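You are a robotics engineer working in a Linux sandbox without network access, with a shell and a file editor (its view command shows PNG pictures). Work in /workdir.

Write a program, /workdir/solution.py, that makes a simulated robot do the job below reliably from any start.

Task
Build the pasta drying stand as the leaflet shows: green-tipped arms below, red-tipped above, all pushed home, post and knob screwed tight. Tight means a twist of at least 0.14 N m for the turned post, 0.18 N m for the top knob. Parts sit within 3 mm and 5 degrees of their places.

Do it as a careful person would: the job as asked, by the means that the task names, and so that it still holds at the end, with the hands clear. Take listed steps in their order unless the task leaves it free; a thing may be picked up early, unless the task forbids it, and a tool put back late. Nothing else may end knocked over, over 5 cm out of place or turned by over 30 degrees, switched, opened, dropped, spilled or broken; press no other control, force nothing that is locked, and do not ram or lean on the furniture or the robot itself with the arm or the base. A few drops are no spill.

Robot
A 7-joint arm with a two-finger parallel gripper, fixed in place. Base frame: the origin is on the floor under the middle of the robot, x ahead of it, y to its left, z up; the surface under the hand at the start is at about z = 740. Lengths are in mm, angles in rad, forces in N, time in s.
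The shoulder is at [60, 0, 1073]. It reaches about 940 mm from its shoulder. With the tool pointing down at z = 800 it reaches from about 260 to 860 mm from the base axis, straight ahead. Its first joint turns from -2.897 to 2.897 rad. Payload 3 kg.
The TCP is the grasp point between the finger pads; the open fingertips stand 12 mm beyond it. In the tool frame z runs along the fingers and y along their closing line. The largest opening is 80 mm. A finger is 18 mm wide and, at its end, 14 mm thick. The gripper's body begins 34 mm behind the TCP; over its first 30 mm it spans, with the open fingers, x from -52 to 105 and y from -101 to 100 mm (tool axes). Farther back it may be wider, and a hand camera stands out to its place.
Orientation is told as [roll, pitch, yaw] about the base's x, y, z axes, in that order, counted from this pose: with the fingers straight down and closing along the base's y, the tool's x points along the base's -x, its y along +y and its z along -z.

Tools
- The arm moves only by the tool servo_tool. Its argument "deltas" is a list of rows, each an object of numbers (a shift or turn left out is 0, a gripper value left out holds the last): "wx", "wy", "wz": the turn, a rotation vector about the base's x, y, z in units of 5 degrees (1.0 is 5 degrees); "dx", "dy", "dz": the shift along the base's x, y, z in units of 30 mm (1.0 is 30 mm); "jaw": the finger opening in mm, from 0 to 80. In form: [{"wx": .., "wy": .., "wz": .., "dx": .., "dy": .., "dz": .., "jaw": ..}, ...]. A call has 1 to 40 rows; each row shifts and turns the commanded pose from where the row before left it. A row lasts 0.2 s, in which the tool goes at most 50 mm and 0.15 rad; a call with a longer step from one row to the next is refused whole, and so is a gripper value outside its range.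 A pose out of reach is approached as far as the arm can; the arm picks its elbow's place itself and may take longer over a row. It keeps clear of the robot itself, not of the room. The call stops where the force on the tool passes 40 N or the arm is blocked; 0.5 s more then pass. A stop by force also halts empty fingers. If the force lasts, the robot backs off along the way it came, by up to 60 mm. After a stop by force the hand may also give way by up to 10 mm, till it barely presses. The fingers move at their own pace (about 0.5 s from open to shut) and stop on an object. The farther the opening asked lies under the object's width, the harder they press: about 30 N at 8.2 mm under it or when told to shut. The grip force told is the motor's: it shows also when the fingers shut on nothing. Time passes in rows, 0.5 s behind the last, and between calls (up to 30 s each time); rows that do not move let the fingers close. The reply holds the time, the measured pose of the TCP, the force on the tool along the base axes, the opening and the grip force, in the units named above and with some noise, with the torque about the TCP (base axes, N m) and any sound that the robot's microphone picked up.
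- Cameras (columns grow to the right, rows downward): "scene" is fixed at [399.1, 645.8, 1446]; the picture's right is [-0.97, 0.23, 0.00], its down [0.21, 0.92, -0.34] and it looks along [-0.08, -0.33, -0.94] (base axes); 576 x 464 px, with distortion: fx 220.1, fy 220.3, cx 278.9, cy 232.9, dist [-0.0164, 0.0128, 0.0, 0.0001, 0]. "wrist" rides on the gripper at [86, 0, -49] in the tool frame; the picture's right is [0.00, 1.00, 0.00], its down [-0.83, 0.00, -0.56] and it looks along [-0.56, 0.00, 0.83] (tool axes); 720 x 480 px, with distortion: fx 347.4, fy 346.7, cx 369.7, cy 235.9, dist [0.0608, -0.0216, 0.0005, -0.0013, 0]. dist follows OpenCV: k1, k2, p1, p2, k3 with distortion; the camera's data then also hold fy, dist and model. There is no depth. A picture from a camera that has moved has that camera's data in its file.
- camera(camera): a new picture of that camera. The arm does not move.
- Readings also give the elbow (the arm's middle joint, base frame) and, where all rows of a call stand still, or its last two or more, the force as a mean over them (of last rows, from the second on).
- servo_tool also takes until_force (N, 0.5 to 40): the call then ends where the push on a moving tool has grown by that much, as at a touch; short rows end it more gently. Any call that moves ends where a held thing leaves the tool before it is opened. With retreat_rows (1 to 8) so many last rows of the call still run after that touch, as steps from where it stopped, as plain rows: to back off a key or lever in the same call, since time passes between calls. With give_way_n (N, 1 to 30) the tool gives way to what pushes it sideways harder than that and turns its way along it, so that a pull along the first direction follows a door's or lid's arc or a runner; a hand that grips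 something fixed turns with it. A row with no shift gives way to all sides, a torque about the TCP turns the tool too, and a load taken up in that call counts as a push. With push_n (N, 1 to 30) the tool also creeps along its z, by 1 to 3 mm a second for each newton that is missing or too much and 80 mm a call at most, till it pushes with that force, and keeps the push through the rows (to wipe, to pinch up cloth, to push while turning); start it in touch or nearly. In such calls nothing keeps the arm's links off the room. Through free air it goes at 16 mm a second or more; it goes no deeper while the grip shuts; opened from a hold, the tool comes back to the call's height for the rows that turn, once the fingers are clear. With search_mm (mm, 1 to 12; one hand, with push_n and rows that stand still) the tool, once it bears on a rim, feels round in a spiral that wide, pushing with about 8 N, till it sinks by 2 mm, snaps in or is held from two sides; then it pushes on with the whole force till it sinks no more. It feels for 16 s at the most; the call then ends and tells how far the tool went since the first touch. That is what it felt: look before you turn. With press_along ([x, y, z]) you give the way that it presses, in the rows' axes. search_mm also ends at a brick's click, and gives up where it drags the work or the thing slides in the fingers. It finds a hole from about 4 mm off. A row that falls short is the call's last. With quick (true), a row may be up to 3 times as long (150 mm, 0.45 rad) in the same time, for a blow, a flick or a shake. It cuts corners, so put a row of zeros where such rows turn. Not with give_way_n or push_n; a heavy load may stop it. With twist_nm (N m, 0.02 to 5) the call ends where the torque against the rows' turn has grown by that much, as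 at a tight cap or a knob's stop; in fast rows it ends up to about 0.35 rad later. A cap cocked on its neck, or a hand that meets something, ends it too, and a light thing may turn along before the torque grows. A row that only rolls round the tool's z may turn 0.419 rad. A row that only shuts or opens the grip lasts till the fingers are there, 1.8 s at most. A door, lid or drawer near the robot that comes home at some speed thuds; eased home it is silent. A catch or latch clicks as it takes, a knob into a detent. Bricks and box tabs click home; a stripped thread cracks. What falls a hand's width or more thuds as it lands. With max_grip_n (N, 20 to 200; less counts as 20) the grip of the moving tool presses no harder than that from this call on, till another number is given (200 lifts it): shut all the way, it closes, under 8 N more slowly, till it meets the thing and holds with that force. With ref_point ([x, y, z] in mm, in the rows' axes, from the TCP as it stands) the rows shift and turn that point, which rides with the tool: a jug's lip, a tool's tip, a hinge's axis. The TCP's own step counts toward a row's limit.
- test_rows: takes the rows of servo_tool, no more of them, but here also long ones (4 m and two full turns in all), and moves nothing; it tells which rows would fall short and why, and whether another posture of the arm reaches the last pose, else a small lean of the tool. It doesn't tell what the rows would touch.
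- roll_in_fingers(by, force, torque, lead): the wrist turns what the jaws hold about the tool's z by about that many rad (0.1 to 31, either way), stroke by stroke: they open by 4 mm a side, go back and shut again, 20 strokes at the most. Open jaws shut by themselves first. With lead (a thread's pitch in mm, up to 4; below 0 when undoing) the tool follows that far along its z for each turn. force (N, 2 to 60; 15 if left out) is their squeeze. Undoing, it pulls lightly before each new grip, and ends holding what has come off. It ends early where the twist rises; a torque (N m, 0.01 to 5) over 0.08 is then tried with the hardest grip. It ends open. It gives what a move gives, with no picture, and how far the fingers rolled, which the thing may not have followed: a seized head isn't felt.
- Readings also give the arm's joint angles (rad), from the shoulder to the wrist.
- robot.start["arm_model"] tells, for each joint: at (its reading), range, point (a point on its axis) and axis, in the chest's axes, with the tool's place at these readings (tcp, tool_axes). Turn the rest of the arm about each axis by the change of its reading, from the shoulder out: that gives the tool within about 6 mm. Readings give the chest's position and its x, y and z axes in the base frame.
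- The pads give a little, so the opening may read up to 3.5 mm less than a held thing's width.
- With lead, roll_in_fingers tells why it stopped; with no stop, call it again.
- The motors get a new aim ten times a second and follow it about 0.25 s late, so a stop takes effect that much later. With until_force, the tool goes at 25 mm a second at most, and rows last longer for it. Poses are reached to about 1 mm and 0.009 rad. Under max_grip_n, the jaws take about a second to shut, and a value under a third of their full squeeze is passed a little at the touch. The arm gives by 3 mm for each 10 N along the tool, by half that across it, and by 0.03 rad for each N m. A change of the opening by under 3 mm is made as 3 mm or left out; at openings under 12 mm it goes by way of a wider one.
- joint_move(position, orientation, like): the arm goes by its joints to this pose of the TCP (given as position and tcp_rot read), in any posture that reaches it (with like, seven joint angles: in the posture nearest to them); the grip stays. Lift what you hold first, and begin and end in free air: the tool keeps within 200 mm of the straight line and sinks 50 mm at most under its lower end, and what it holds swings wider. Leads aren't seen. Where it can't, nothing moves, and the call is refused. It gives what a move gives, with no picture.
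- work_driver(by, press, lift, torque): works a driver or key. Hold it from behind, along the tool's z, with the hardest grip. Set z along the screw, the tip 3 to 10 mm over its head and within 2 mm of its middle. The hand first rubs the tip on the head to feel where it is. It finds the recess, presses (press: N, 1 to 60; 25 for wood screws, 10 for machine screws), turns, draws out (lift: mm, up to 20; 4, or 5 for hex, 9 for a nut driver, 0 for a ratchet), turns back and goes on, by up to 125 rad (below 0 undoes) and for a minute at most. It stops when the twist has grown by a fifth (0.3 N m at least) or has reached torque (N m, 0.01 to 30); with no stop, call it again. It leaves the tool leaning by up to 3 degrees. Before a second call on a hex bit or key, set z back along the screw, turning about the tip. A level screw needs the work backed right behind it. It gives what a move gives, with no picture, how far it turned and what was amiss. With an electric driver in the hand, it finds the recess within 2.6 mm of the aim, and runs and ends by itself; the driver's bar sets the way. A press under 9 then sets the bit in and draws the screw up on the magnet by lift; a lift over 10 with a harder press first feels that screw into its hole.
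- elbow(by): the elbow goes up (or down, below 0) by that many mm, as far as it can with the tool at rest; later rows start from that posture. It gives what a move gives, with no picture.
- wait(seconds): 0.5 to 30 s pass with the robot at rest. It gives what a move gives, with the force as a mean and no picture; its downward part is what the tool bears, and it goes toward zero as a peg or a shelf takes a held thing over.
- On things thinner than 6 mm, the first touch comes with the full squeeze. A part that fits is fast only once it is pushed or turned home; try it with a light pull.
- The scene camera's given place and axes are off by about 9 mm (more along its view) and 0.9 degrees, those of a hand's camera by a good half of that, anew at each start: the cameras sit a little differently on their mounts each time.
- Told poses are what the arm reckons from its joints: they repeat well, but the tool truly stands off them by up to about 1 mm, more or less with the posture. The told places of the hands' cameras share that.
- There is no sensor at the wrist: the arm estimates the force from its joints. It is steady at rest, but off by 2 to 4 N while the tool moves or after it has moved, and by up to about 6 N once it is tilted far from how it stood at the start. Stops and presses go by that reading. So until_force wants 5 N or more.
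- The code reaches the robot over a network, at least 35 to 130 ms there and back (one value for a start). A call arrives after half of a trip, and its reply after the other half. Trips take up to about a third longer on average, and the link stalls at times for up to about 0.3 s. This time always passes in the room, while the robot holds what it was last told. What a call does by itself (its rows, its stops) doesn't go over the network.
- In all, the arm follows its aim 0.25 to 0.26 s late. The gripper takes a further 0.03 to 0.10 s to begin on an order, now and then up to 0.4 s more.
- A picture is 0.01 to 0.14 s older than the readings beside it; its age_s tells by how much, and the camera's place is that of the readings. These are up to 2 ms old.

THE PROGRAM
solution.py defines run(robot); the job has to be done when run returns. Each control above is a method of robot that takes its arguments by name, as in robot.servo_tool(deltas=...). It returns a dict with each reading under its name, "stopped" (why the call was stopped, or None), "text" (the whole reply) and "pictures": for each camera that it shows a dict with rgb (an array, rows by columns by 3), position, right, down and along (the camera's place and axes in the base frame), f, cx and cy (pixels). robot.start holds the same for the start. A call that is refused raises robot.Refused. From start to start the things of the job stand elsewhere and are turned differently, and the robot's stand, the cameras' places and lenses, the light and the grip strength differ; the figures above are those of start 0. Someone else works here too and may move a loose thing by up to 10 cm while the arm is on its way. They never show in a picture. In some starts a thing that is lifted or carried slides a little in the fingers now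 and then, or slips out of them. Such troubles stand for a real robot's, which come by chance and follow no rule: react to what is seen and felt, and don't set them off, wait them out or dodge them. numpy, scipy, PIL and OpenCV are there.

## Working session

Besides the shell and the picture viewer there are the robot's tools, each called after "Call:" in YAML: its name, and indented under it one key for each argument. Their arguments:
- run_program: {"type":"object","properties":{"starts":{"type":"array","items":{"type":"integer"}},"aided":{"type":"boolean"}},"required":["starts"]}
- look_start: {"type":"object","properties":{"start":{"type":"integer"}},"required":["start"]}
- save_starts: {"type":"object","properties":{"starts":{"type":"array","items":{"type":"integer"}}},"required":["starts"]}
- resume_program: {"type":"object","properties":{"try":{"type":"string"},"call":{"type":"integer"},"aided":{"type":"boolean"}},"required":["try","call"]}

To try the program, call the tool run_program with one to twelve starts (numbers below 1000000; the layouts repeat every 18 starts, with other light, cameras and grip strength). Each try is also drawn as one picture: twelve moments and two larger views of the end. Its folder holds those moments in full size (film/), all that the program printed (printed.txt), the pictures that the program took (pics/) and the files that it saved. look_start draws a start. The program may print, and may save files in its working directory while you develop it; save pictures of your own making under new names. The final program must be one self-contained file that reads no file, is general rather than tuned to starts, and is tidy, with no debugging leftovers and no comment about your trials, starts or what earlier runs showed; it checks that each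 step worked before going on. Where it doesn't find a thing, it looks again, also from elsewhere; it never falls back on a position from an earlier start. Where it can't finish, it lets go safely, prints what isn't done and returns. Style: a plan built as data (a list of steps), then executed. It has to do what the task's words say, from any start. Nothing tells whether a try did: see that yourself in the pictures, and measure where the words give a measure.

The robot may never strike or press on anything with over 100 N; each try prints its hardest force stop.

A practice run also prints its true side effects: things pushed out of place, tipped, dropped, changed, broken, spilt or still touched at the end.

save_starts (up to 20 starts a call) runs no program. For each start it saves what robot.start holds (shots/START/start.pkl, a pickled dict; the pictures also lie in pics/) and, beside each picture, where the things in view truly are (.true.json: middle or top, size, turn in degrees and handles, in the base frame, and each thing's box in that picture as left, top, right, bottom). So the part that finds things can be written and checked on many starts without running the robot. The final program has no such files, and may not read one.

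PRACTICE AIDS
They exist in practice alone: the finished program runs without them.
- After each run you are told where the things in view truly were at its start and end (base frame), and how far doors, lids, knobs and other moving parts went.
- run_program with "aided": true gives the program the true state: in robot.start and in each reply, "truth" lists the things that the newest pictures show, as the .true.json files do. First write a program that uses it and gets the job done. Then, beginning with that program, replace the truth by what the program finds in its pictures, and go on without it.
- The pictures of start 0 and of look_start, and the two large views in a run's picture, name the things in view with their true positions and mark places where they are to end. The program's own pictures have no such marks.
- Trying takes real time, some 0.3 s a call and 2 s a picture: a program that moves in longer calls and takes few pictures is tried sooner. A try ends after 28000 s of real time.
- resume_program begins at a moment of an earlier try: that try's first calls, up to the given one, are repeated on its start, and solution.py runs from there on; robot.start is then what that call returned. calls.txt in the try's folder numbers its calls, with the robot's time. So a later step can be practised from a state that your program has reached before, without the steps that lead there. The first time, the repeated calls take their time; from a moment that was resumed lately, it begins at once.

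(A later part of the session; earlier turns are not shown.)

View /workdir/start0/pics/000_scene.png

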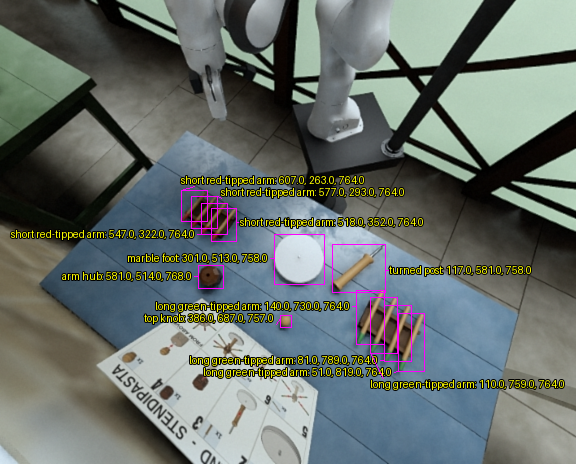

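```bash
cd /workdir && for r in 006 007 009 010 011; do echo "=== $r"; awk '/^def run/{p=1} p' runs/${r}_start3/solution.py; done
```

```text
=== 006
def run(robot):
    a=Arm(robot); K=Kin(robot.start)
    post=np.array([416,662,758.]); yaw=np.radians(-85); foot=np.array([236,553,762.])
    ax=hd(yaw); g=post-ax*6.5; R=frame(ax,-UP)
    q=K.ik(g+[0,0,150],R,[1.0,0.5,0,1.8,0,0.9,-0.5]); a.log(q)
    a.jm(g+[0,0,150],R,q); a.st('over'); a.pic('p0')
    a.go(g+[0,0,40],jaw=55); a.fine(g); a.st('at')
    a.jaw(0); a.st('shut'); a.pic('p1')
    a.move([0,0,200]); a.st('lifted'); a.pic('p2'); a.tr('post')
    rad=np.arctan2(foot[1],foot[0]-60); R=frame(UP,hd(rad+np.radians(80)))
    p=foot+[0,0,14+100+80]
    q=K.ik(p,R,[rad-0.5,0.7,0.1,2,1.3,1.6,0.3]); a.log(q)
    a.jm(p,R,q); a.st('upright'); a.pic('p3'); a.pic('s3','scene'); a.tr('post','foot')
    a.fine(foot+[0,0,14+100+6],R); a.st('near'); a.pic('p4'); a.tr('post','foot')
    for i in range(12):
        a.move([0,0,-1.5],n=2); a.st('down')
        if a.F[2]>15: break
    a.pic('p5'); a.tr('post','foot')
=== 007
def run(robot):
    a=Arm(robot); K=Kin(pickle.load(open('/workdir/shots/3/start.pkl','rb')))
    foot=np.array([236,553,762.])
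    a.move([0,0,2.5]); a.st('ease')
    a.jaw(80); a.st('open'); a.move(-a.R[:,2]*70); a.pic('p0'); a.tr('post','foot')
    a.move([0,0,170]); rad=np.arctan2(foot[1],foot[0]-60); R=down(rad)
    q=K.ik(foot+[0,0,290],R,[rad,0.2,0,2,0,1,0]); a.jm(foot+[0,0,290],R,q); a.st('over'); a.pic('p1'); a.tr('post','foot')
    a.go(foot+[0,0,240],jaw=30); a.fine(foot+[0,0,5+213-26]); a.st('at'); a.pic('p2')
    a.jaw(0); a.st('shut'); a.pic('p3'); a.tr('post','foot')
    for i in range(3):
        a.note(robot.roll_in_fingers(by=10,force=30,torque=0.2,lead=1.25)); a.sync(); a.st('roll'); a.pic('p4'); a.tr('post','foot')
=== 009
def run(robot):
    a=Arm(robot)
    foot=np.array([236,553,762.])
    def yaws():
        a.pic(); return [(t['name'][-4:],t['centre'],t['yaw']) for t in a.truth if 'post' in t['name'] or 'foot' in t['name']]
    y=rpy_of(a.R)[2]
    a.move([0,0,0],[0,0,a.q[6]+3.55]); a.log(a.q); y=rpy_of(a.R)[2]
    a.fine(foot+[0,0,188],down(y)); a.st('at')
    a.jaw(0); a.st('shut')
    a.move([0,0,-0.8],[0,0,-np.radians(240)],astep=0.2 if 0 else 0.14); a.st('turned'); a.log(yaws())
    for i in range(18):
        a.move([0,0,0],[0,0,-np.radians(4)]); a.log(np.degrees(rpy_of(a.R)[2]).round(1),a.F,a.T,yaws())
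    a.jaw(20); a.st('open'); a.log(yaws())
=== 010
def run(robot):
    a=Arm(robot); K=Kin(pickle.load(open('/workdir/shots/3/start.pkl','rb')))
    foot=np.array([235,549,762.]); hub=np.array([479,428,740.]); knob=np.array([364,365,740.])
    def jm(p,R):
        rad=np.arctan2(p[1],p[0]-60); y=rpy_of(R)[2]; q7=(rad-y+0.8+np.pi)%(2*np.pi)-np.pi-0.8
        a.jm(p,R,K.ik(p,R,[rad,0.3,0,2,0,1,q7]))
    a.jaw(60); a.move([0,0,90]); R=down(np.radians(79))
    jm(hub+[0,0,290],R); a.go(hub+[0,0,80],jaw=80); a.fine(hub+[0,0,38],R); a.jaw(0); a.st('hub shut'); a.pic('h0')
    a.move([0,0,260]); a.st('lifted'); a.fine(foot+[0,0,213+38+8],R); a.st('over'); a.pic('h1'); a.tr('hub','post')
    a.move([0,0,-20],step=3,until_force=8); a.st('down')
    a.move([0,0,-60],step=5,until_force=8); a.st('down'); a.pic('h2'); a.tr('hub','post','foot')
    a.jaw(80); a.move([0,0,80]); a.pic('h3'); a.tr('hub','post','foot')
    a.go(knob+[0,0,290]);a.go(knob+[0,0,80],jaw=60); a.fine(knob+[0,0,20],R); a.jaw(0); a.st('knob shut'); a.pic('k0')
    a.move([0,0,270]); a.st('lifted'); a.fine(foot+[0,0,213+20+8],R); a.st('over'); a.pic('k1'); a.tr('knob','post')
    a.move([0,0,-25],step=3,until_force=8); a.st('down'); a.pic('k2'); a.tr('knob','hub','post','foot')
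    a.jaw(45); a.pic('k3'); a.tr('knob','hub','post','foot')
    a.note(robot.roll_in_fingers(by=19,force=20,torque=0.1,lead=1.25)); a.sync(); a.st('roll'); a.pic('k4'); a.tr('knob','hub','post','foot')
=== 011
def run(robot):
    a=Arm(robot)
    foot=np.array([235.7,549,762.])
    def yaws():
        a.pic(); return ' '.join(f"{t['name'][-4:]} {t['centre']} {t['yaw']}" for t in a.truth if 'tipped' not in t['name']).replace('.0','')
    for i in range(3):
        a.note(robot.roll_in_fingers(by=12,force=20,torque=0.08,lead=1.25)); a.sync(); a.st('roll'); a.log(yaws())
        if a.last['stopped']: break
    a.move([0,0,0],[0,0,a.q[6]+2.0]); y=rpy_of(a.R)[2]
    a.fine(foot+[0,0,201+20],down(y)); a.st('at')
    a.jaw(0); a.st('shut')
    a.move([0,0,-6],n=3); a.st('press'); a.log(yaws())
    for i in range(24):
        a.move([0,0,0],[0,0,-np.radians(4)]); a.log(np.degrees(rpy_of(a.R)[2]).round(1),a.F,a.T,yaws(),[l for l in a.last['text'].split('\n') if 'sound' in l or 'crack' in l])
    a.jaw(50); a.st('open'); a.log(yaws())
```

```bash
cd /workdir && for r in 015 017 018; do echo "=== $r"; awk '/^def run/{p=1} p' runs/${r}_start3/solution.py; done; cut -c1-260 runs/018_start3/log.txt | head -70
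```

```text
=== 015
def run(robot):
    a=Arm(robot)
    hub=np.array([232.3,559,907.]); u=hd(np.radians(148)); R=frame(u,-UP); H=hub+[0,0,14]; v=np.cross(UP,u)
    F0=a.F
    def L(tag=''):
        f=a.F-F0; a.pic(); T={t['name'][-3:]:t for t in a.truth if t['centre'][2]>800 or 'foot' in t['name']}
        d=114-(np.array(T['arm']['centre'])-T['hub']['centre'])@u
        a.log(tag,np.array([(a.p-H)@u-114,(a.p-H)@v,(a.p-H)[2]]).round(1),np.array([f@u,f@v,f[2]]).round(1),'Tv',round(a.T@v,2),'depth',round(d,1),'foot',T['oot']['centre'],T['oot']['tilt'],'arm z',T['arm']['centre'][2],T['arm']['tilt'],[l for l in a.last['text'].split('\n') if 'sound' in l or 'click' in l])
    a.move(-u*10,n=4); L('in')
    sg=1; ang=0
    for i in range(8):
        w=np.radians(25*sg-ang); ang=25*sg; sg=-sg
        a.move(-u*2.5,u*w,astep=0.1); L('twist')
    a.move([0,0,0],-u*np.radians(ang),astep=0.1); L('twist')
    a.move(u*3,n=2); L('ease'); a.jaw(30); L('open'); a.move(UP*100); L('up'); a.pic('a1')
=== 017
def run(robot):
    a=Arm(robot); K=Kin(pickle.load(open('/workdir/shots/3/start.pkl','rb')))
    foot=np.array([235.3,549,762.]); rad=np.arctan2(foot[1],foot[0]-60)
    def yaws():
        a.pic(); return ' '.join(f"{t['name'][-4:]} {t['centre']} {t['yaw']}" for t in a.truth if 'foot' in t['name'] or 'post' in t['name']).replace('.0','')
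    a.jaw(60); a.move([0,0,90])
    psi=rad-np.radians(55); R=frame(UP,hd(psi)); g=foot+[0,0,95]; p=g-hd(psi)*100+[0,0,60]
    jmd(a,K,p+[0,0,120],frame(hd(psi),-UP)); a.log(a.q)
    a.go(p+[0,0,120],R,jaw=80); a.go(p,R); a.log(a.q); a.go(g-hd(psi)*100); a.pic('t0'); a.fine(g,R); a.st('at'); a.log(a.q)
    a.move([0,0,0],[0,0,0.1]); 
    for i in range(6): a.move([0,0,0],[0,0,-np.radians(6)],n=2); a.log('free',a.F,a.T)
    a.move([0,0,0],[0,0,np.radians(36)]); a.move([0,0,0],[0,0,-0.1]); a.fine(g,R)
    a.jaw(0); a.st('shut'); a.move([0,0,-3],n=2); a.st('press'); a.log(yaws())
    for i in range(8): a.move([0,0,0],[0,0,-np.radians(6)],n=2); a.log('turn',a.F,a.T,yaws())
    a.jaw(50); a.st('open'); a.log(a.q)
    a.fine(g); a.jaw(0); a.move([70,-70,2],step=8); a.st('drag'); a.log(yaws()); a.jaw(80); a.move(-a.R[:,2]*80); a.pic('s','scene'); a.log(a.q); pickle.dump(a.q,open('q.pkl','wb'))
=== 018
def run(robot):
    a=Arm(robot); K=Kin(robot.start)
    rad=np.radians(45); p=np.array([60,0,1080.])+hd(rad)*520
    a.go([a.p[0],a.p[1],1090]); a.go(p,down(rad)); a.log('start',a.q,a.last['t'])
    def rep(tag):
        a.log(tag,'q',a.q,'ep',a.p-a.cp,'eR',np.degrees(logr(a.R@a.cR.T)),'elb',a.last['elbow'],a.last['t'],a.last['stopped'])
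    for sgn,first in((-1,110),(1,200)):
        a.move([0,0,0],[0,0,sgn*np.radians(first)]); rep(f'{sgn*first}')
        for i in range(6):
            a.move([0,0,0],[0,0,sgn*np.radians(8)]); rep(f'{sgn*(first+8*i+8)}')
        a.move([0,0,0],[0,0,-sgn*np.radians(48)]); rep('back')
        a.move([0,0,0],[0,0,-sgn*np.radians(first)]); rep('back0')
        a.move([0,0,0],n=10); rep('rest')
    # swivelled posture by joint_move
    R=down(rad-np.radians(135)); q=K.ik(p,R,[rad,0.1,0,2,0,1,1.8],margin=0.3,iters=200); a.log('plan',q)
    a.jm(p,R,q); rep('jm')
    a.move([0,0,-30]); rep('down'); a.move([0,0,30]); rep('up')
    for s in (1,-2,2,-1):
        a.move([0,0,0],a.cR[:,0]*np.radians(20*s)); rep(f'twist{s}')
    a.move([0,0,0],[0,0,np.radians(135)]); rep('back0')
    p2=np.array([60,0,1080.])+hd(rad+0.8)*520; q=K.ik(p2,down(rad),[rad+.8,0.1,0,2,0,1,.8]); a.jm(p2,down(rad),q); rep('jm2')
    a.log(robot.test_rows(deltas=a.rows([0,0,0],[0,0,-3.0],astep=1))['text'])
    a.log(a.last['text'])
start [ 1.06 -0.09 -0.27  2.15 -0.03  1.08  0.02] 3.1
-110 q [ 0.93 -0.09 -0.14  2.15 -0.02  1.08  1.93] ep [-0.2  0.5  0.4] eR [ 0.07 -0.16 -0.09] elb [101.2, 35.0, 1395.0] 6.7 None
-118 q [ 0.92 -0.09 -0.13  2.15 -0.02  1.08  2.07] ep [-0.2  0.5  0.4] eR [ 0.05 -0.16  0.12] elb [101.1, 36.1, 1394.9] 7.7 None
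-126 q [-0.83 -0.84  1.32  2.09  0.82  1.39  1.6 ] ep [-0.4  0.   0.2] eR [ 0.05 -0.28  0.21] elb [-30.0, 218.1, 1299.0] 11.3 None
-134 q [-0.84 -0.86  1.32  2.09  0.84  1.41  1.73] ep [-0.6  0.3  0.2] eR [ 0.01 -0.29  0.08] elb [-31.0, 223.2, 1294.0] 12.3 None
-142 q [-0.85 -0.89  1.32  2.09  0.86  1.42  1.86] ep [-0.2  0.2  0.1] eR [ 0.09 -0.18 -0.  ] elb [-32.0, 227.0, 1287.9] 13.3 None
-150 q [-0.87 -0.93  1.31  2.08  0.89  1.45  1.98] ep [-0.3  0.2  0.2] eR [-0.07 -0.28 -0.08] elb [-35.1, 235.1, 1279.9] 14.5 None
-158 q [-0.9  -1.03  1.29  2.07  0.96  1.52  2.07] ep [-0.4  0.1  0.4] eR [-0.11 -0.26  0.01] elb [-38.1, 252.2, 1255.8] 15.4 None
back q [-0.84 -0.86  1.32  2.09  0.84  1.41  1.31] ep [-0.4  0.2  0.2] eR [ 0.26 -0.01  0.08] elb [-30.0, 222.0, 1295.0] 17.4 None
back0 q [-0.65 -0.43  1.31  2.13  0.46  1.17 -0.35] ep [-0.2  0.1  0.3] eR [ 0.2  -0.04  0.21] elb [18.2, 133.0, 1369.1] 21.0 None
rest q [-0.65 -0.43  1.31  2.13  0.46  1.17 -0.35] ep [-0.2  0.2  0.3] eR [0.08 0.08 0.21] elb [18.2, 133.0, 1369.1] 23.6 None
200 q [-0.13 -0.14  0.88  2.15  0.13  1.08 -3.6 ] ep [0.  0.2 0.3] eR [ 0.16 -0.07  0.52] elb [75.0, 62.0, 1393.0] 29.6 None
208 q [ 2.04 -0.26 -1.18  2.15 -0.27  1.11 -3.43] ep [-0.6  0.  -0. ] eR [ 0.08 -0.14  0.2 ] elb [151.0, -9.9, 1387.0] 33.3 None
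216 q [ 2.1  -0.3  -1.23  2.14 -0.31  1.12 -3.54] ep [-0.6  0.2  0.7] eR [ 0.09 -0.19  0.11] elb [159.9, -18.0, 1383.0] 34.2 None
224 q [ 2.17 -0.36 -1.28  2.14 -0.39  1.14 -3.62] ep [-0.7  0.1  0.4] eR [-0.   -0.23  0.19] elb [176.1, -31.1, 1377.0] 35.4 None
232 q [ 2.28 -0.53 -1.33  2.12 -0.55  1.21 -3.64] ep [-0.8  0.3  0.3] eR [ 0.08 -0.22 -0.02] elb [212.9, -55.9, 1355.9] 36.4 None
240 q [ 2.38 -0.75 -1.34  2.1  -0.75  1.34 -3.64] ep [-0.1 -0.5  0.5] eR [-0.22 -0.06  0.11] elb [261.1, -81.0, 1317.8] 37.5 None
248 q [ 2.48 -1.03 -1.29  2.07 -0.97  1.53 -3.64] ep [-0.3  0.6  0.2] eR [ 0.17 -0.11  0.08] elb [312.9, -97.0, 1255.1] 38.5 None
back q [ 2.42 -0.86 -1.32  2.09 -0.85  1.41 -2.87] ep [-0.4  0.1  0.3] eR [ 0.09 -0.36 -0.22] elb [283.1, -91.0, 1294.0] 40.5 None
back0 q [ 1.93 -0.2  -1.09  2.15 -0.2   1.09  0.15] ep [-0.3  0.5 -0.2] eR [ 0.04 -0.04 -0.19] elb [137.0, 2.0, 1389.9] 46.4 None
rest q [ 1.93 -0.2  -1.09  2.15 -0.2   1.09  0.15] ep [-0.3  0.5 -0.1] eR [ 0.2  -0.04  0.09] elb [138.1, 1.9, 1390.1] 49.0 None
plan [ 2.31  0.81 -1.81  2.09  0.8   1.37  1.78]
jm q [ 2.31  0.81 -1.81  2.09  0.8   1.38  1.78] ep [-0.1  0.2  0.2] eR [-0.11 -0.11 -0.01] elb [-26.0, 213.0, 1305.0] 52.0 None
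down q [ 2.3   0.82 -1.76  2.13  0.83  1.32  1.76] ep [0.  0.1 0.6] eR [-0.11 -0.11  0.1 ] elb [-26.0, 219.3, 1299.9] 52.8 None
up q [ 2.31  0.81 -1.81  2.09  0.8   1.37  1.77] ep [ 0.1  0.  -0.2] eR [-0.11 -0.11  0.1 ] elb [-26.0, 212.8, 1304.8] 53.5 None
twist1 q [ 2.02  0.64 -1.59  1.88  0.74  1.68  1.81] ep [0.  0.1 0.2] eR [-0.11  0.11  0.1 ] elb [53.0, 204.1, 1327.9] 54.8 None
twist-2 q [ 2.24  1.62 -2.    2.23  1.35  1.59  1.56] ep [ 0.  -0.2  0.2] eR [ 0.11  0.18 -0.13] elb [-79.0, 295.1, 1090.9] 57.4 None
twist2 q [ 1.92  1.15 -1.83  1.82  1.1   2.04  1.58] ep [0.2 0.3 0.3] eR [-0.17 -0.12 -0.01] elb [39.9, 290.0, 1221.1] 59.2 None
twist-1 q [ 2.12  1.32 -1.94  2.04  1.18  1.77  1.57] ep [0.4 0.2 0.1] eR [-0.11  0.23 -0.13] elb [-30.2, 295.0, 1180.0] 60.4 None
back0 q [ 2.24  1.   -1.84  2.07  0.94  1.51 -0.68] ep [-0.2  0.1  0. ] eR [-0.16 -0.    0.32] elb [-36.0, 248.0, 1262.9] 64.8 None
jm2 q [ 1.65 -0.09 -0.06  2.14 -0.01  1.09  0.8 ] ep [-0.01  0.36 -0.1 ] eR [-0.28  0.04  0.09] elb [61.0, 56.1, 1395.0] 68.8 None
would fall short: row 2, 3 (row 2: the arm would meet the robot's body; short by 0.0 mm and 0.367 rad; another posture of the arm reaches the last pose)
t: 68.8
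position: [52.4, 520.3, 1079.9]
tcp_rot: [-0.003, 0.004, 0.787]
wrist_force: [0.8, 1.3, 0.4]
ft_torque: [-0.14, 0.18, -0.01]
finger_gap: 80.1
finger_force: 0.1
joint angles: [1.648, -0.086, -0.061, 2.143, -0.005, 1.087, 0.801]
elbow: [61.0, 56.1, 1395.0]
chest position: [-0.1, -0.0, 1072.9]
chest axes: [[1.0, 0.0, -0.0001], [0.0, 1.0, 0.0], [0.0001, 0.0, 1.0]]
```

```bash
cd /workdir && cut -c1-200 runs/017_start3/log.txt; cut -c1-420 runs/007_start3/log.txt | grep -v truth; cut -c1-330 runs/011_start3/log.txt | sed 's/ foot.*knob/ knob/' | head -40
```

```text
[ 1.04 -0.04  0.37  2.2   0.02  0.97 -2.03]
[ 1.24  0.55  0.59  2.29 -1.79  1.8  -0.42]
at t 156.2 p [235.5 548.6 857.2] rpy [-2.623, 1.569, 0.822] F [4.3, 0.7, 3.0] T [0.01, 0.37, 0.34] gap 80.1 0.1 |  
[ 1.19  0.7   0.42  2.18 -2.    1.7  -0.39]
free [ 5.4 -0.1  2.3] [0.23 0.33 0.46]
free [ 5.8 -0.2  2.5] [0.18 0.39 0.45]
free [5.7 0.1 2.6] [0.13 0.4  0.34]
free [5.8 0.6 2.9] [0.18 0.4  0.26]
free [4.3 1.3 1.7] [0.09 0.34 0.17]
free [5.2 1.5 0.7] [0.13 0.14 0.2 ]
shut t 167.2 p [235.1 548.6 856.9] rpy [1.928, 1.569, -0.911] F [5.9, -0.6, 3.7] T [0.14, 0.48, 0.37] gap 27.0 27.6 |  mean force: [5.9, -0.46, 3.55]
press t 168.2 p [235.1 548.7 856.9] rpy [1.916, 1.569, -0.923] F [5.1, -3.1, 11.9] T [0.04, 0.57, 0.36] gap 27.0 28.0 |  
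foot [235, 549, 758] -38 post [235, 549, 869] -22
turn [ 4.6 -3.8 10.1] [0.12 0.42 0.48] foot [235, 549, 758] -38 post [235, 549, 869] -24
turn [ 7.2 -0.6  9. ] [0.19 0.08 0.45] foot [235, 549, 758] -38 post [235, 549, 869] -29
turn [ 7.  -0.7  9.9] [0.1  0.36 0.41] foot [235, 549, 758] -38 post [235, 549, 869] -32
turn [ 5.6 -0.1  7.6] [0.13 0.33 0.58] foot [235, 549, 758] -38 post [235, 549, 869] -32
turn [ 7.  -1.2  6.7] [0.23 0.35 0.58] foot [235, 549, 758] -38 post [235, 549, 869] -32
turn [ 8.  -0.5  6.5] [0.17 0.48 0.4 ] foot [235, 549, 758] -38 post [235, 549, 869] -32
turn [8.  0.4 7.5] [0.23 0.37 0.21] foot [234, 549, 758] -39 post [234, 549, 869] -33
turn [5.1 0.8 5.2] [0.23 0.36 0.37] foot [234, 549, 758] -39 post [234, 549, 869] -33
open t 178.2 p [236.1 548.2 855.7] rpy [-0.121, 1.567, 2.498] F [4.4, 2.0, 1.4] T [0.29, 0.35, 0.01] gap 49.9 0.1 |  mean force: [4.41, 1.9, 1.25]
[ 1.28  1.05  0.46  1.48 -1.39  2.15 -0.51]
drag t 186.6 p [305.8 477.9 856.6] rpy [0.841, 1.571, -2.833] F [3.6, 3.9, -4.6] T [0.12, 0.33, -0.03] gap 27.6 27.3 |  
foot [302, 481, 760] -39 post [302, 480, 870] -33
[ 1.25  0.97  0.45  1.61 -1.33  2.12 -0.45]
ease t 25.8 p [236.  553.1 867. ] rpy [-0.3, 1.567, -0.782] F [-4.3, -4.0, 9.8] T [-0.4, -0.37, -0.36] gap 27.3 28.3 |  
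open t 27.4 p [235.9 553.1 867. ] rpy [-0.34, 1.567, -0.822] F [-4.3, -2.7, 4.2] T [-0.3, -0.38, -0.37] gap 79.6 0.0 |  mean force: [-4.33, -2.72, 4.19]
over t 32.4 p [ 236.   553.  1052.5] rpy [-0.002, 0.003, 1.269] F [1.6, 2.0, -0.5] T [-0.14, 0.15, -0.11] gap 79.6 0.1 |  
at t 34.5 p [236.  552.7 954.1] rpy [-0.002, 0.002, 1.267] F [0.0, 0.7, 1.2] T [0.08, -0.03, 0.08] gap 30.4 0.1 |  
shut t 35.6 p [235.8 552.7 954. ] rpy [-0.002, 0.002, 1.267] F [0.0, 0.7, 0.8] T [0.11, 0.03, 0.11] gap 9.9 28.5 |  mean force: [-0.06, 0.76, 0.62]
roll t 72.4 p [235.4 552.9 952.1] rpy [-0.004, -0.005, 0.68] F [0.0, 0.3, 0.2] T [0.19, 0.04, -0.05] gap 17.7 0.1 |  mean force: [-0.06, 0.29, 0.21] fingers rolled: 10.001 strokes: 5
roll t 109.3 p [236.6 553.2 950.5] rpy [-0.007, -0.002, 0.096] F [0.9, 1.3, -0.2] T [-0.06, 0.24, 0.03] gap 17.7 0.0 |  mean force: [0.92, 1.32, -0.1] fingers rolled: 10.001 strokes: 4
roll t 142.0 p [237.1 552.4 949. ] rpy [0.002, 0.012, 1.098] F [-0.8, 0.3, 1.2] T [0.01, -0.03, -0.09] gap 17.9 0.1 | it turns too hard, or the strokes slip, at about 0.19 N m mean force: [-0.62, 0.41, 0.86] fingers rolled: 5.079 strokes: 4 stopped: it turns too hard, or the strokes slip, at about 0.19 N m
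roll t 309.1 p [235.2 548.5 984.2] rpy [-0.01, 0.005, 0.203] F [0.8, 0.7, 1.7] T [-0.1, 0.07, -0.12] gap 48.4 0.1 |  mean force: [0.86, 0.57, 1.8] fingers rolled: 12.008 strokes: 5
foot [236, 549, 758] -38  hub [235, 549, 935] 170 post [236, 549, 869] -22 knob [236, 549, 982] 170
roll t 359.4 p [235.7 548.5 982.4] rpy [0.007, 0.015, 2.447] F [-0.5, 1.0, 0.4] T [0.02, 0.01, -0.07] gap 48.9 0.0 | the twist at the wrist rose to the torque asked for mean force: [-0.63, 1.01, 0.35] fingers rolled: 7.767 strokes: 5 stopped: the twist at the wrist rose to the torque asked for
foot [236, 549, 758] -38  hub [235, 549, 935] 169 post [236, 549, 869] -23 knob [236, 549, 980] 64
at t 363.2 p [235.7 548.7 983.4] rpy [0.002, -0.002, -2.876] F [-1.3, 0.2, -0.6] T [0.11, 0.08, 0.01] gap 48.9 0.0 |  
shut t 364.8 p [235.8 548.8 983.3] rpy [0.002, -0.003, -2.876] F [-2.3, -3.4, -0.1] T [0.16, 0.04, 0.02] gap 30.7 28.2 |  mean force: [-2.08, -2.46, -0.16]
press t 366.0 p [235.8 548.9 983.2] rpy [0.0, 0.0, -2.876] F [-2.5, -4.7, 12.2] T [0.08, 0.0, 0.01] gap 30.7 28.3 |  
foot [236, 549, 758] -38  hub [235, 549, 935] 169 post [236, 549, 869] -23 knob [236, 549, 980] 64
-168.4 [-1.8 -3.5 12.6] [-0.12  0.07  0.19] knob [236, 549, 980] 61 []
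-172.4 [-1.3 -2.6 13.5] [-0.07  0.1   0.09] knob [236, 549, 980] 57 []
-176.0 [ 0.3 -3.7 12.4] [0.   0.12 0.14] knob [236, 549, 980] 54 []
179.8 [-0.5 -3.7 13.6] [-0.19  0.09  0.11] knob [236, 549, 980] 50 []
175.8 [ 0.8 -5.6 13.5] [-0.05  0.12  0.17] knob [236, 549, 980] 49 []
171.9 [ 1.  -4.7 13.6] [-0.33  0.09  0.26] knob [236, 549, 980] 47 []
168.0 [ 2.2 -6.5 13.4] [-0.25  0.14  0.3 ] knob [235, 549, 980] 45 []
164.0 [ 1.9 -5.6 14.6] [-0.33  0.1   0.32] knob [235, 549, 980] 43 []
159.8 [ 2.9 -5.8 13.4] [-0.24  0.17  0.17] knob [235, 549, 980] 43 []
155.6 [ 2.  -4.9 13.4] [-0.12  0.29  0.17] knob [235, 549, 980] 43 []
151.4 [ 0.6 -5.1 13.9] [-0.08  0.25  0.1 ] knob [235, 549, 980] 43 []
147.6 [-1.4 -8.2 14.2] [-0.04  0.18  0.1 ] knob [235, 550, 980] 42 []
144.0 [ 0.4 -3.3 13.8] [-0.18  0.24  0.32] knob [233, 550, 980] 41 []
140.0 [-2.1 -4.4 13.3] [0.04 0.17 0.44] knob [233, 551, 980] 39 []
136.1 [-5.4 -4.3 13.9] [-0.16  0.06  0.34] knob [233, 551, 980] 37 []
131.5 [-3.8 -1.1 11.5] [-0.13  0.29  0.07] knob [232, 553, 980] 35 []
128.0 [-3.2 -6.7 13.5] [-0.07  0.28  0.23] knob [232, 553, 980] 35 []
123.7 [-5.4 -4.9 13.8] [-0.06  0.11  0.21] knob [232, 553, 980] 34 []
119.9 [-6.9 -4.3 14. ] [0.06 0.19 0.03] knob [231, 554, 980] 33 []
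115.7 [-6.9 -3.8 12.7] [ 0.06  0.07 -0.01] knob [231, 555, 980] 33 []
111.8 [-5.5 -5.6 12.5] [0.02 0.13 0.13] knob [231, 555, 980] 32 []
108.1 [-5.7 -0.7 12.1] [-0.09  0.25  0.28] knob [231, 557, 980] 31 []
103.9 [-6.5 -0.4 11. ] [ 0.08 -0.05  0.22] knob [231, 558, 980] 30 []
99.8 [-3.5  2.8  8.4] [-0.01 -0.16  0.26] knob [233, 559, 980] 28 []
open t 388.8 p [233.6 551.3 982. ] rpy [-0.004, -0.007, 1.742] F [-0.2, -0.3, -0.4] T [-0.01, -0.07, 0.03] gap 49.9 0.1 |  mean force: [-0.11, -0.06, -0.16]
foot [232, 559, 758] -49  hub [232, 559, 935] 148 post [232, 559, 869] -43 knob [232, 559, 980] 28
```

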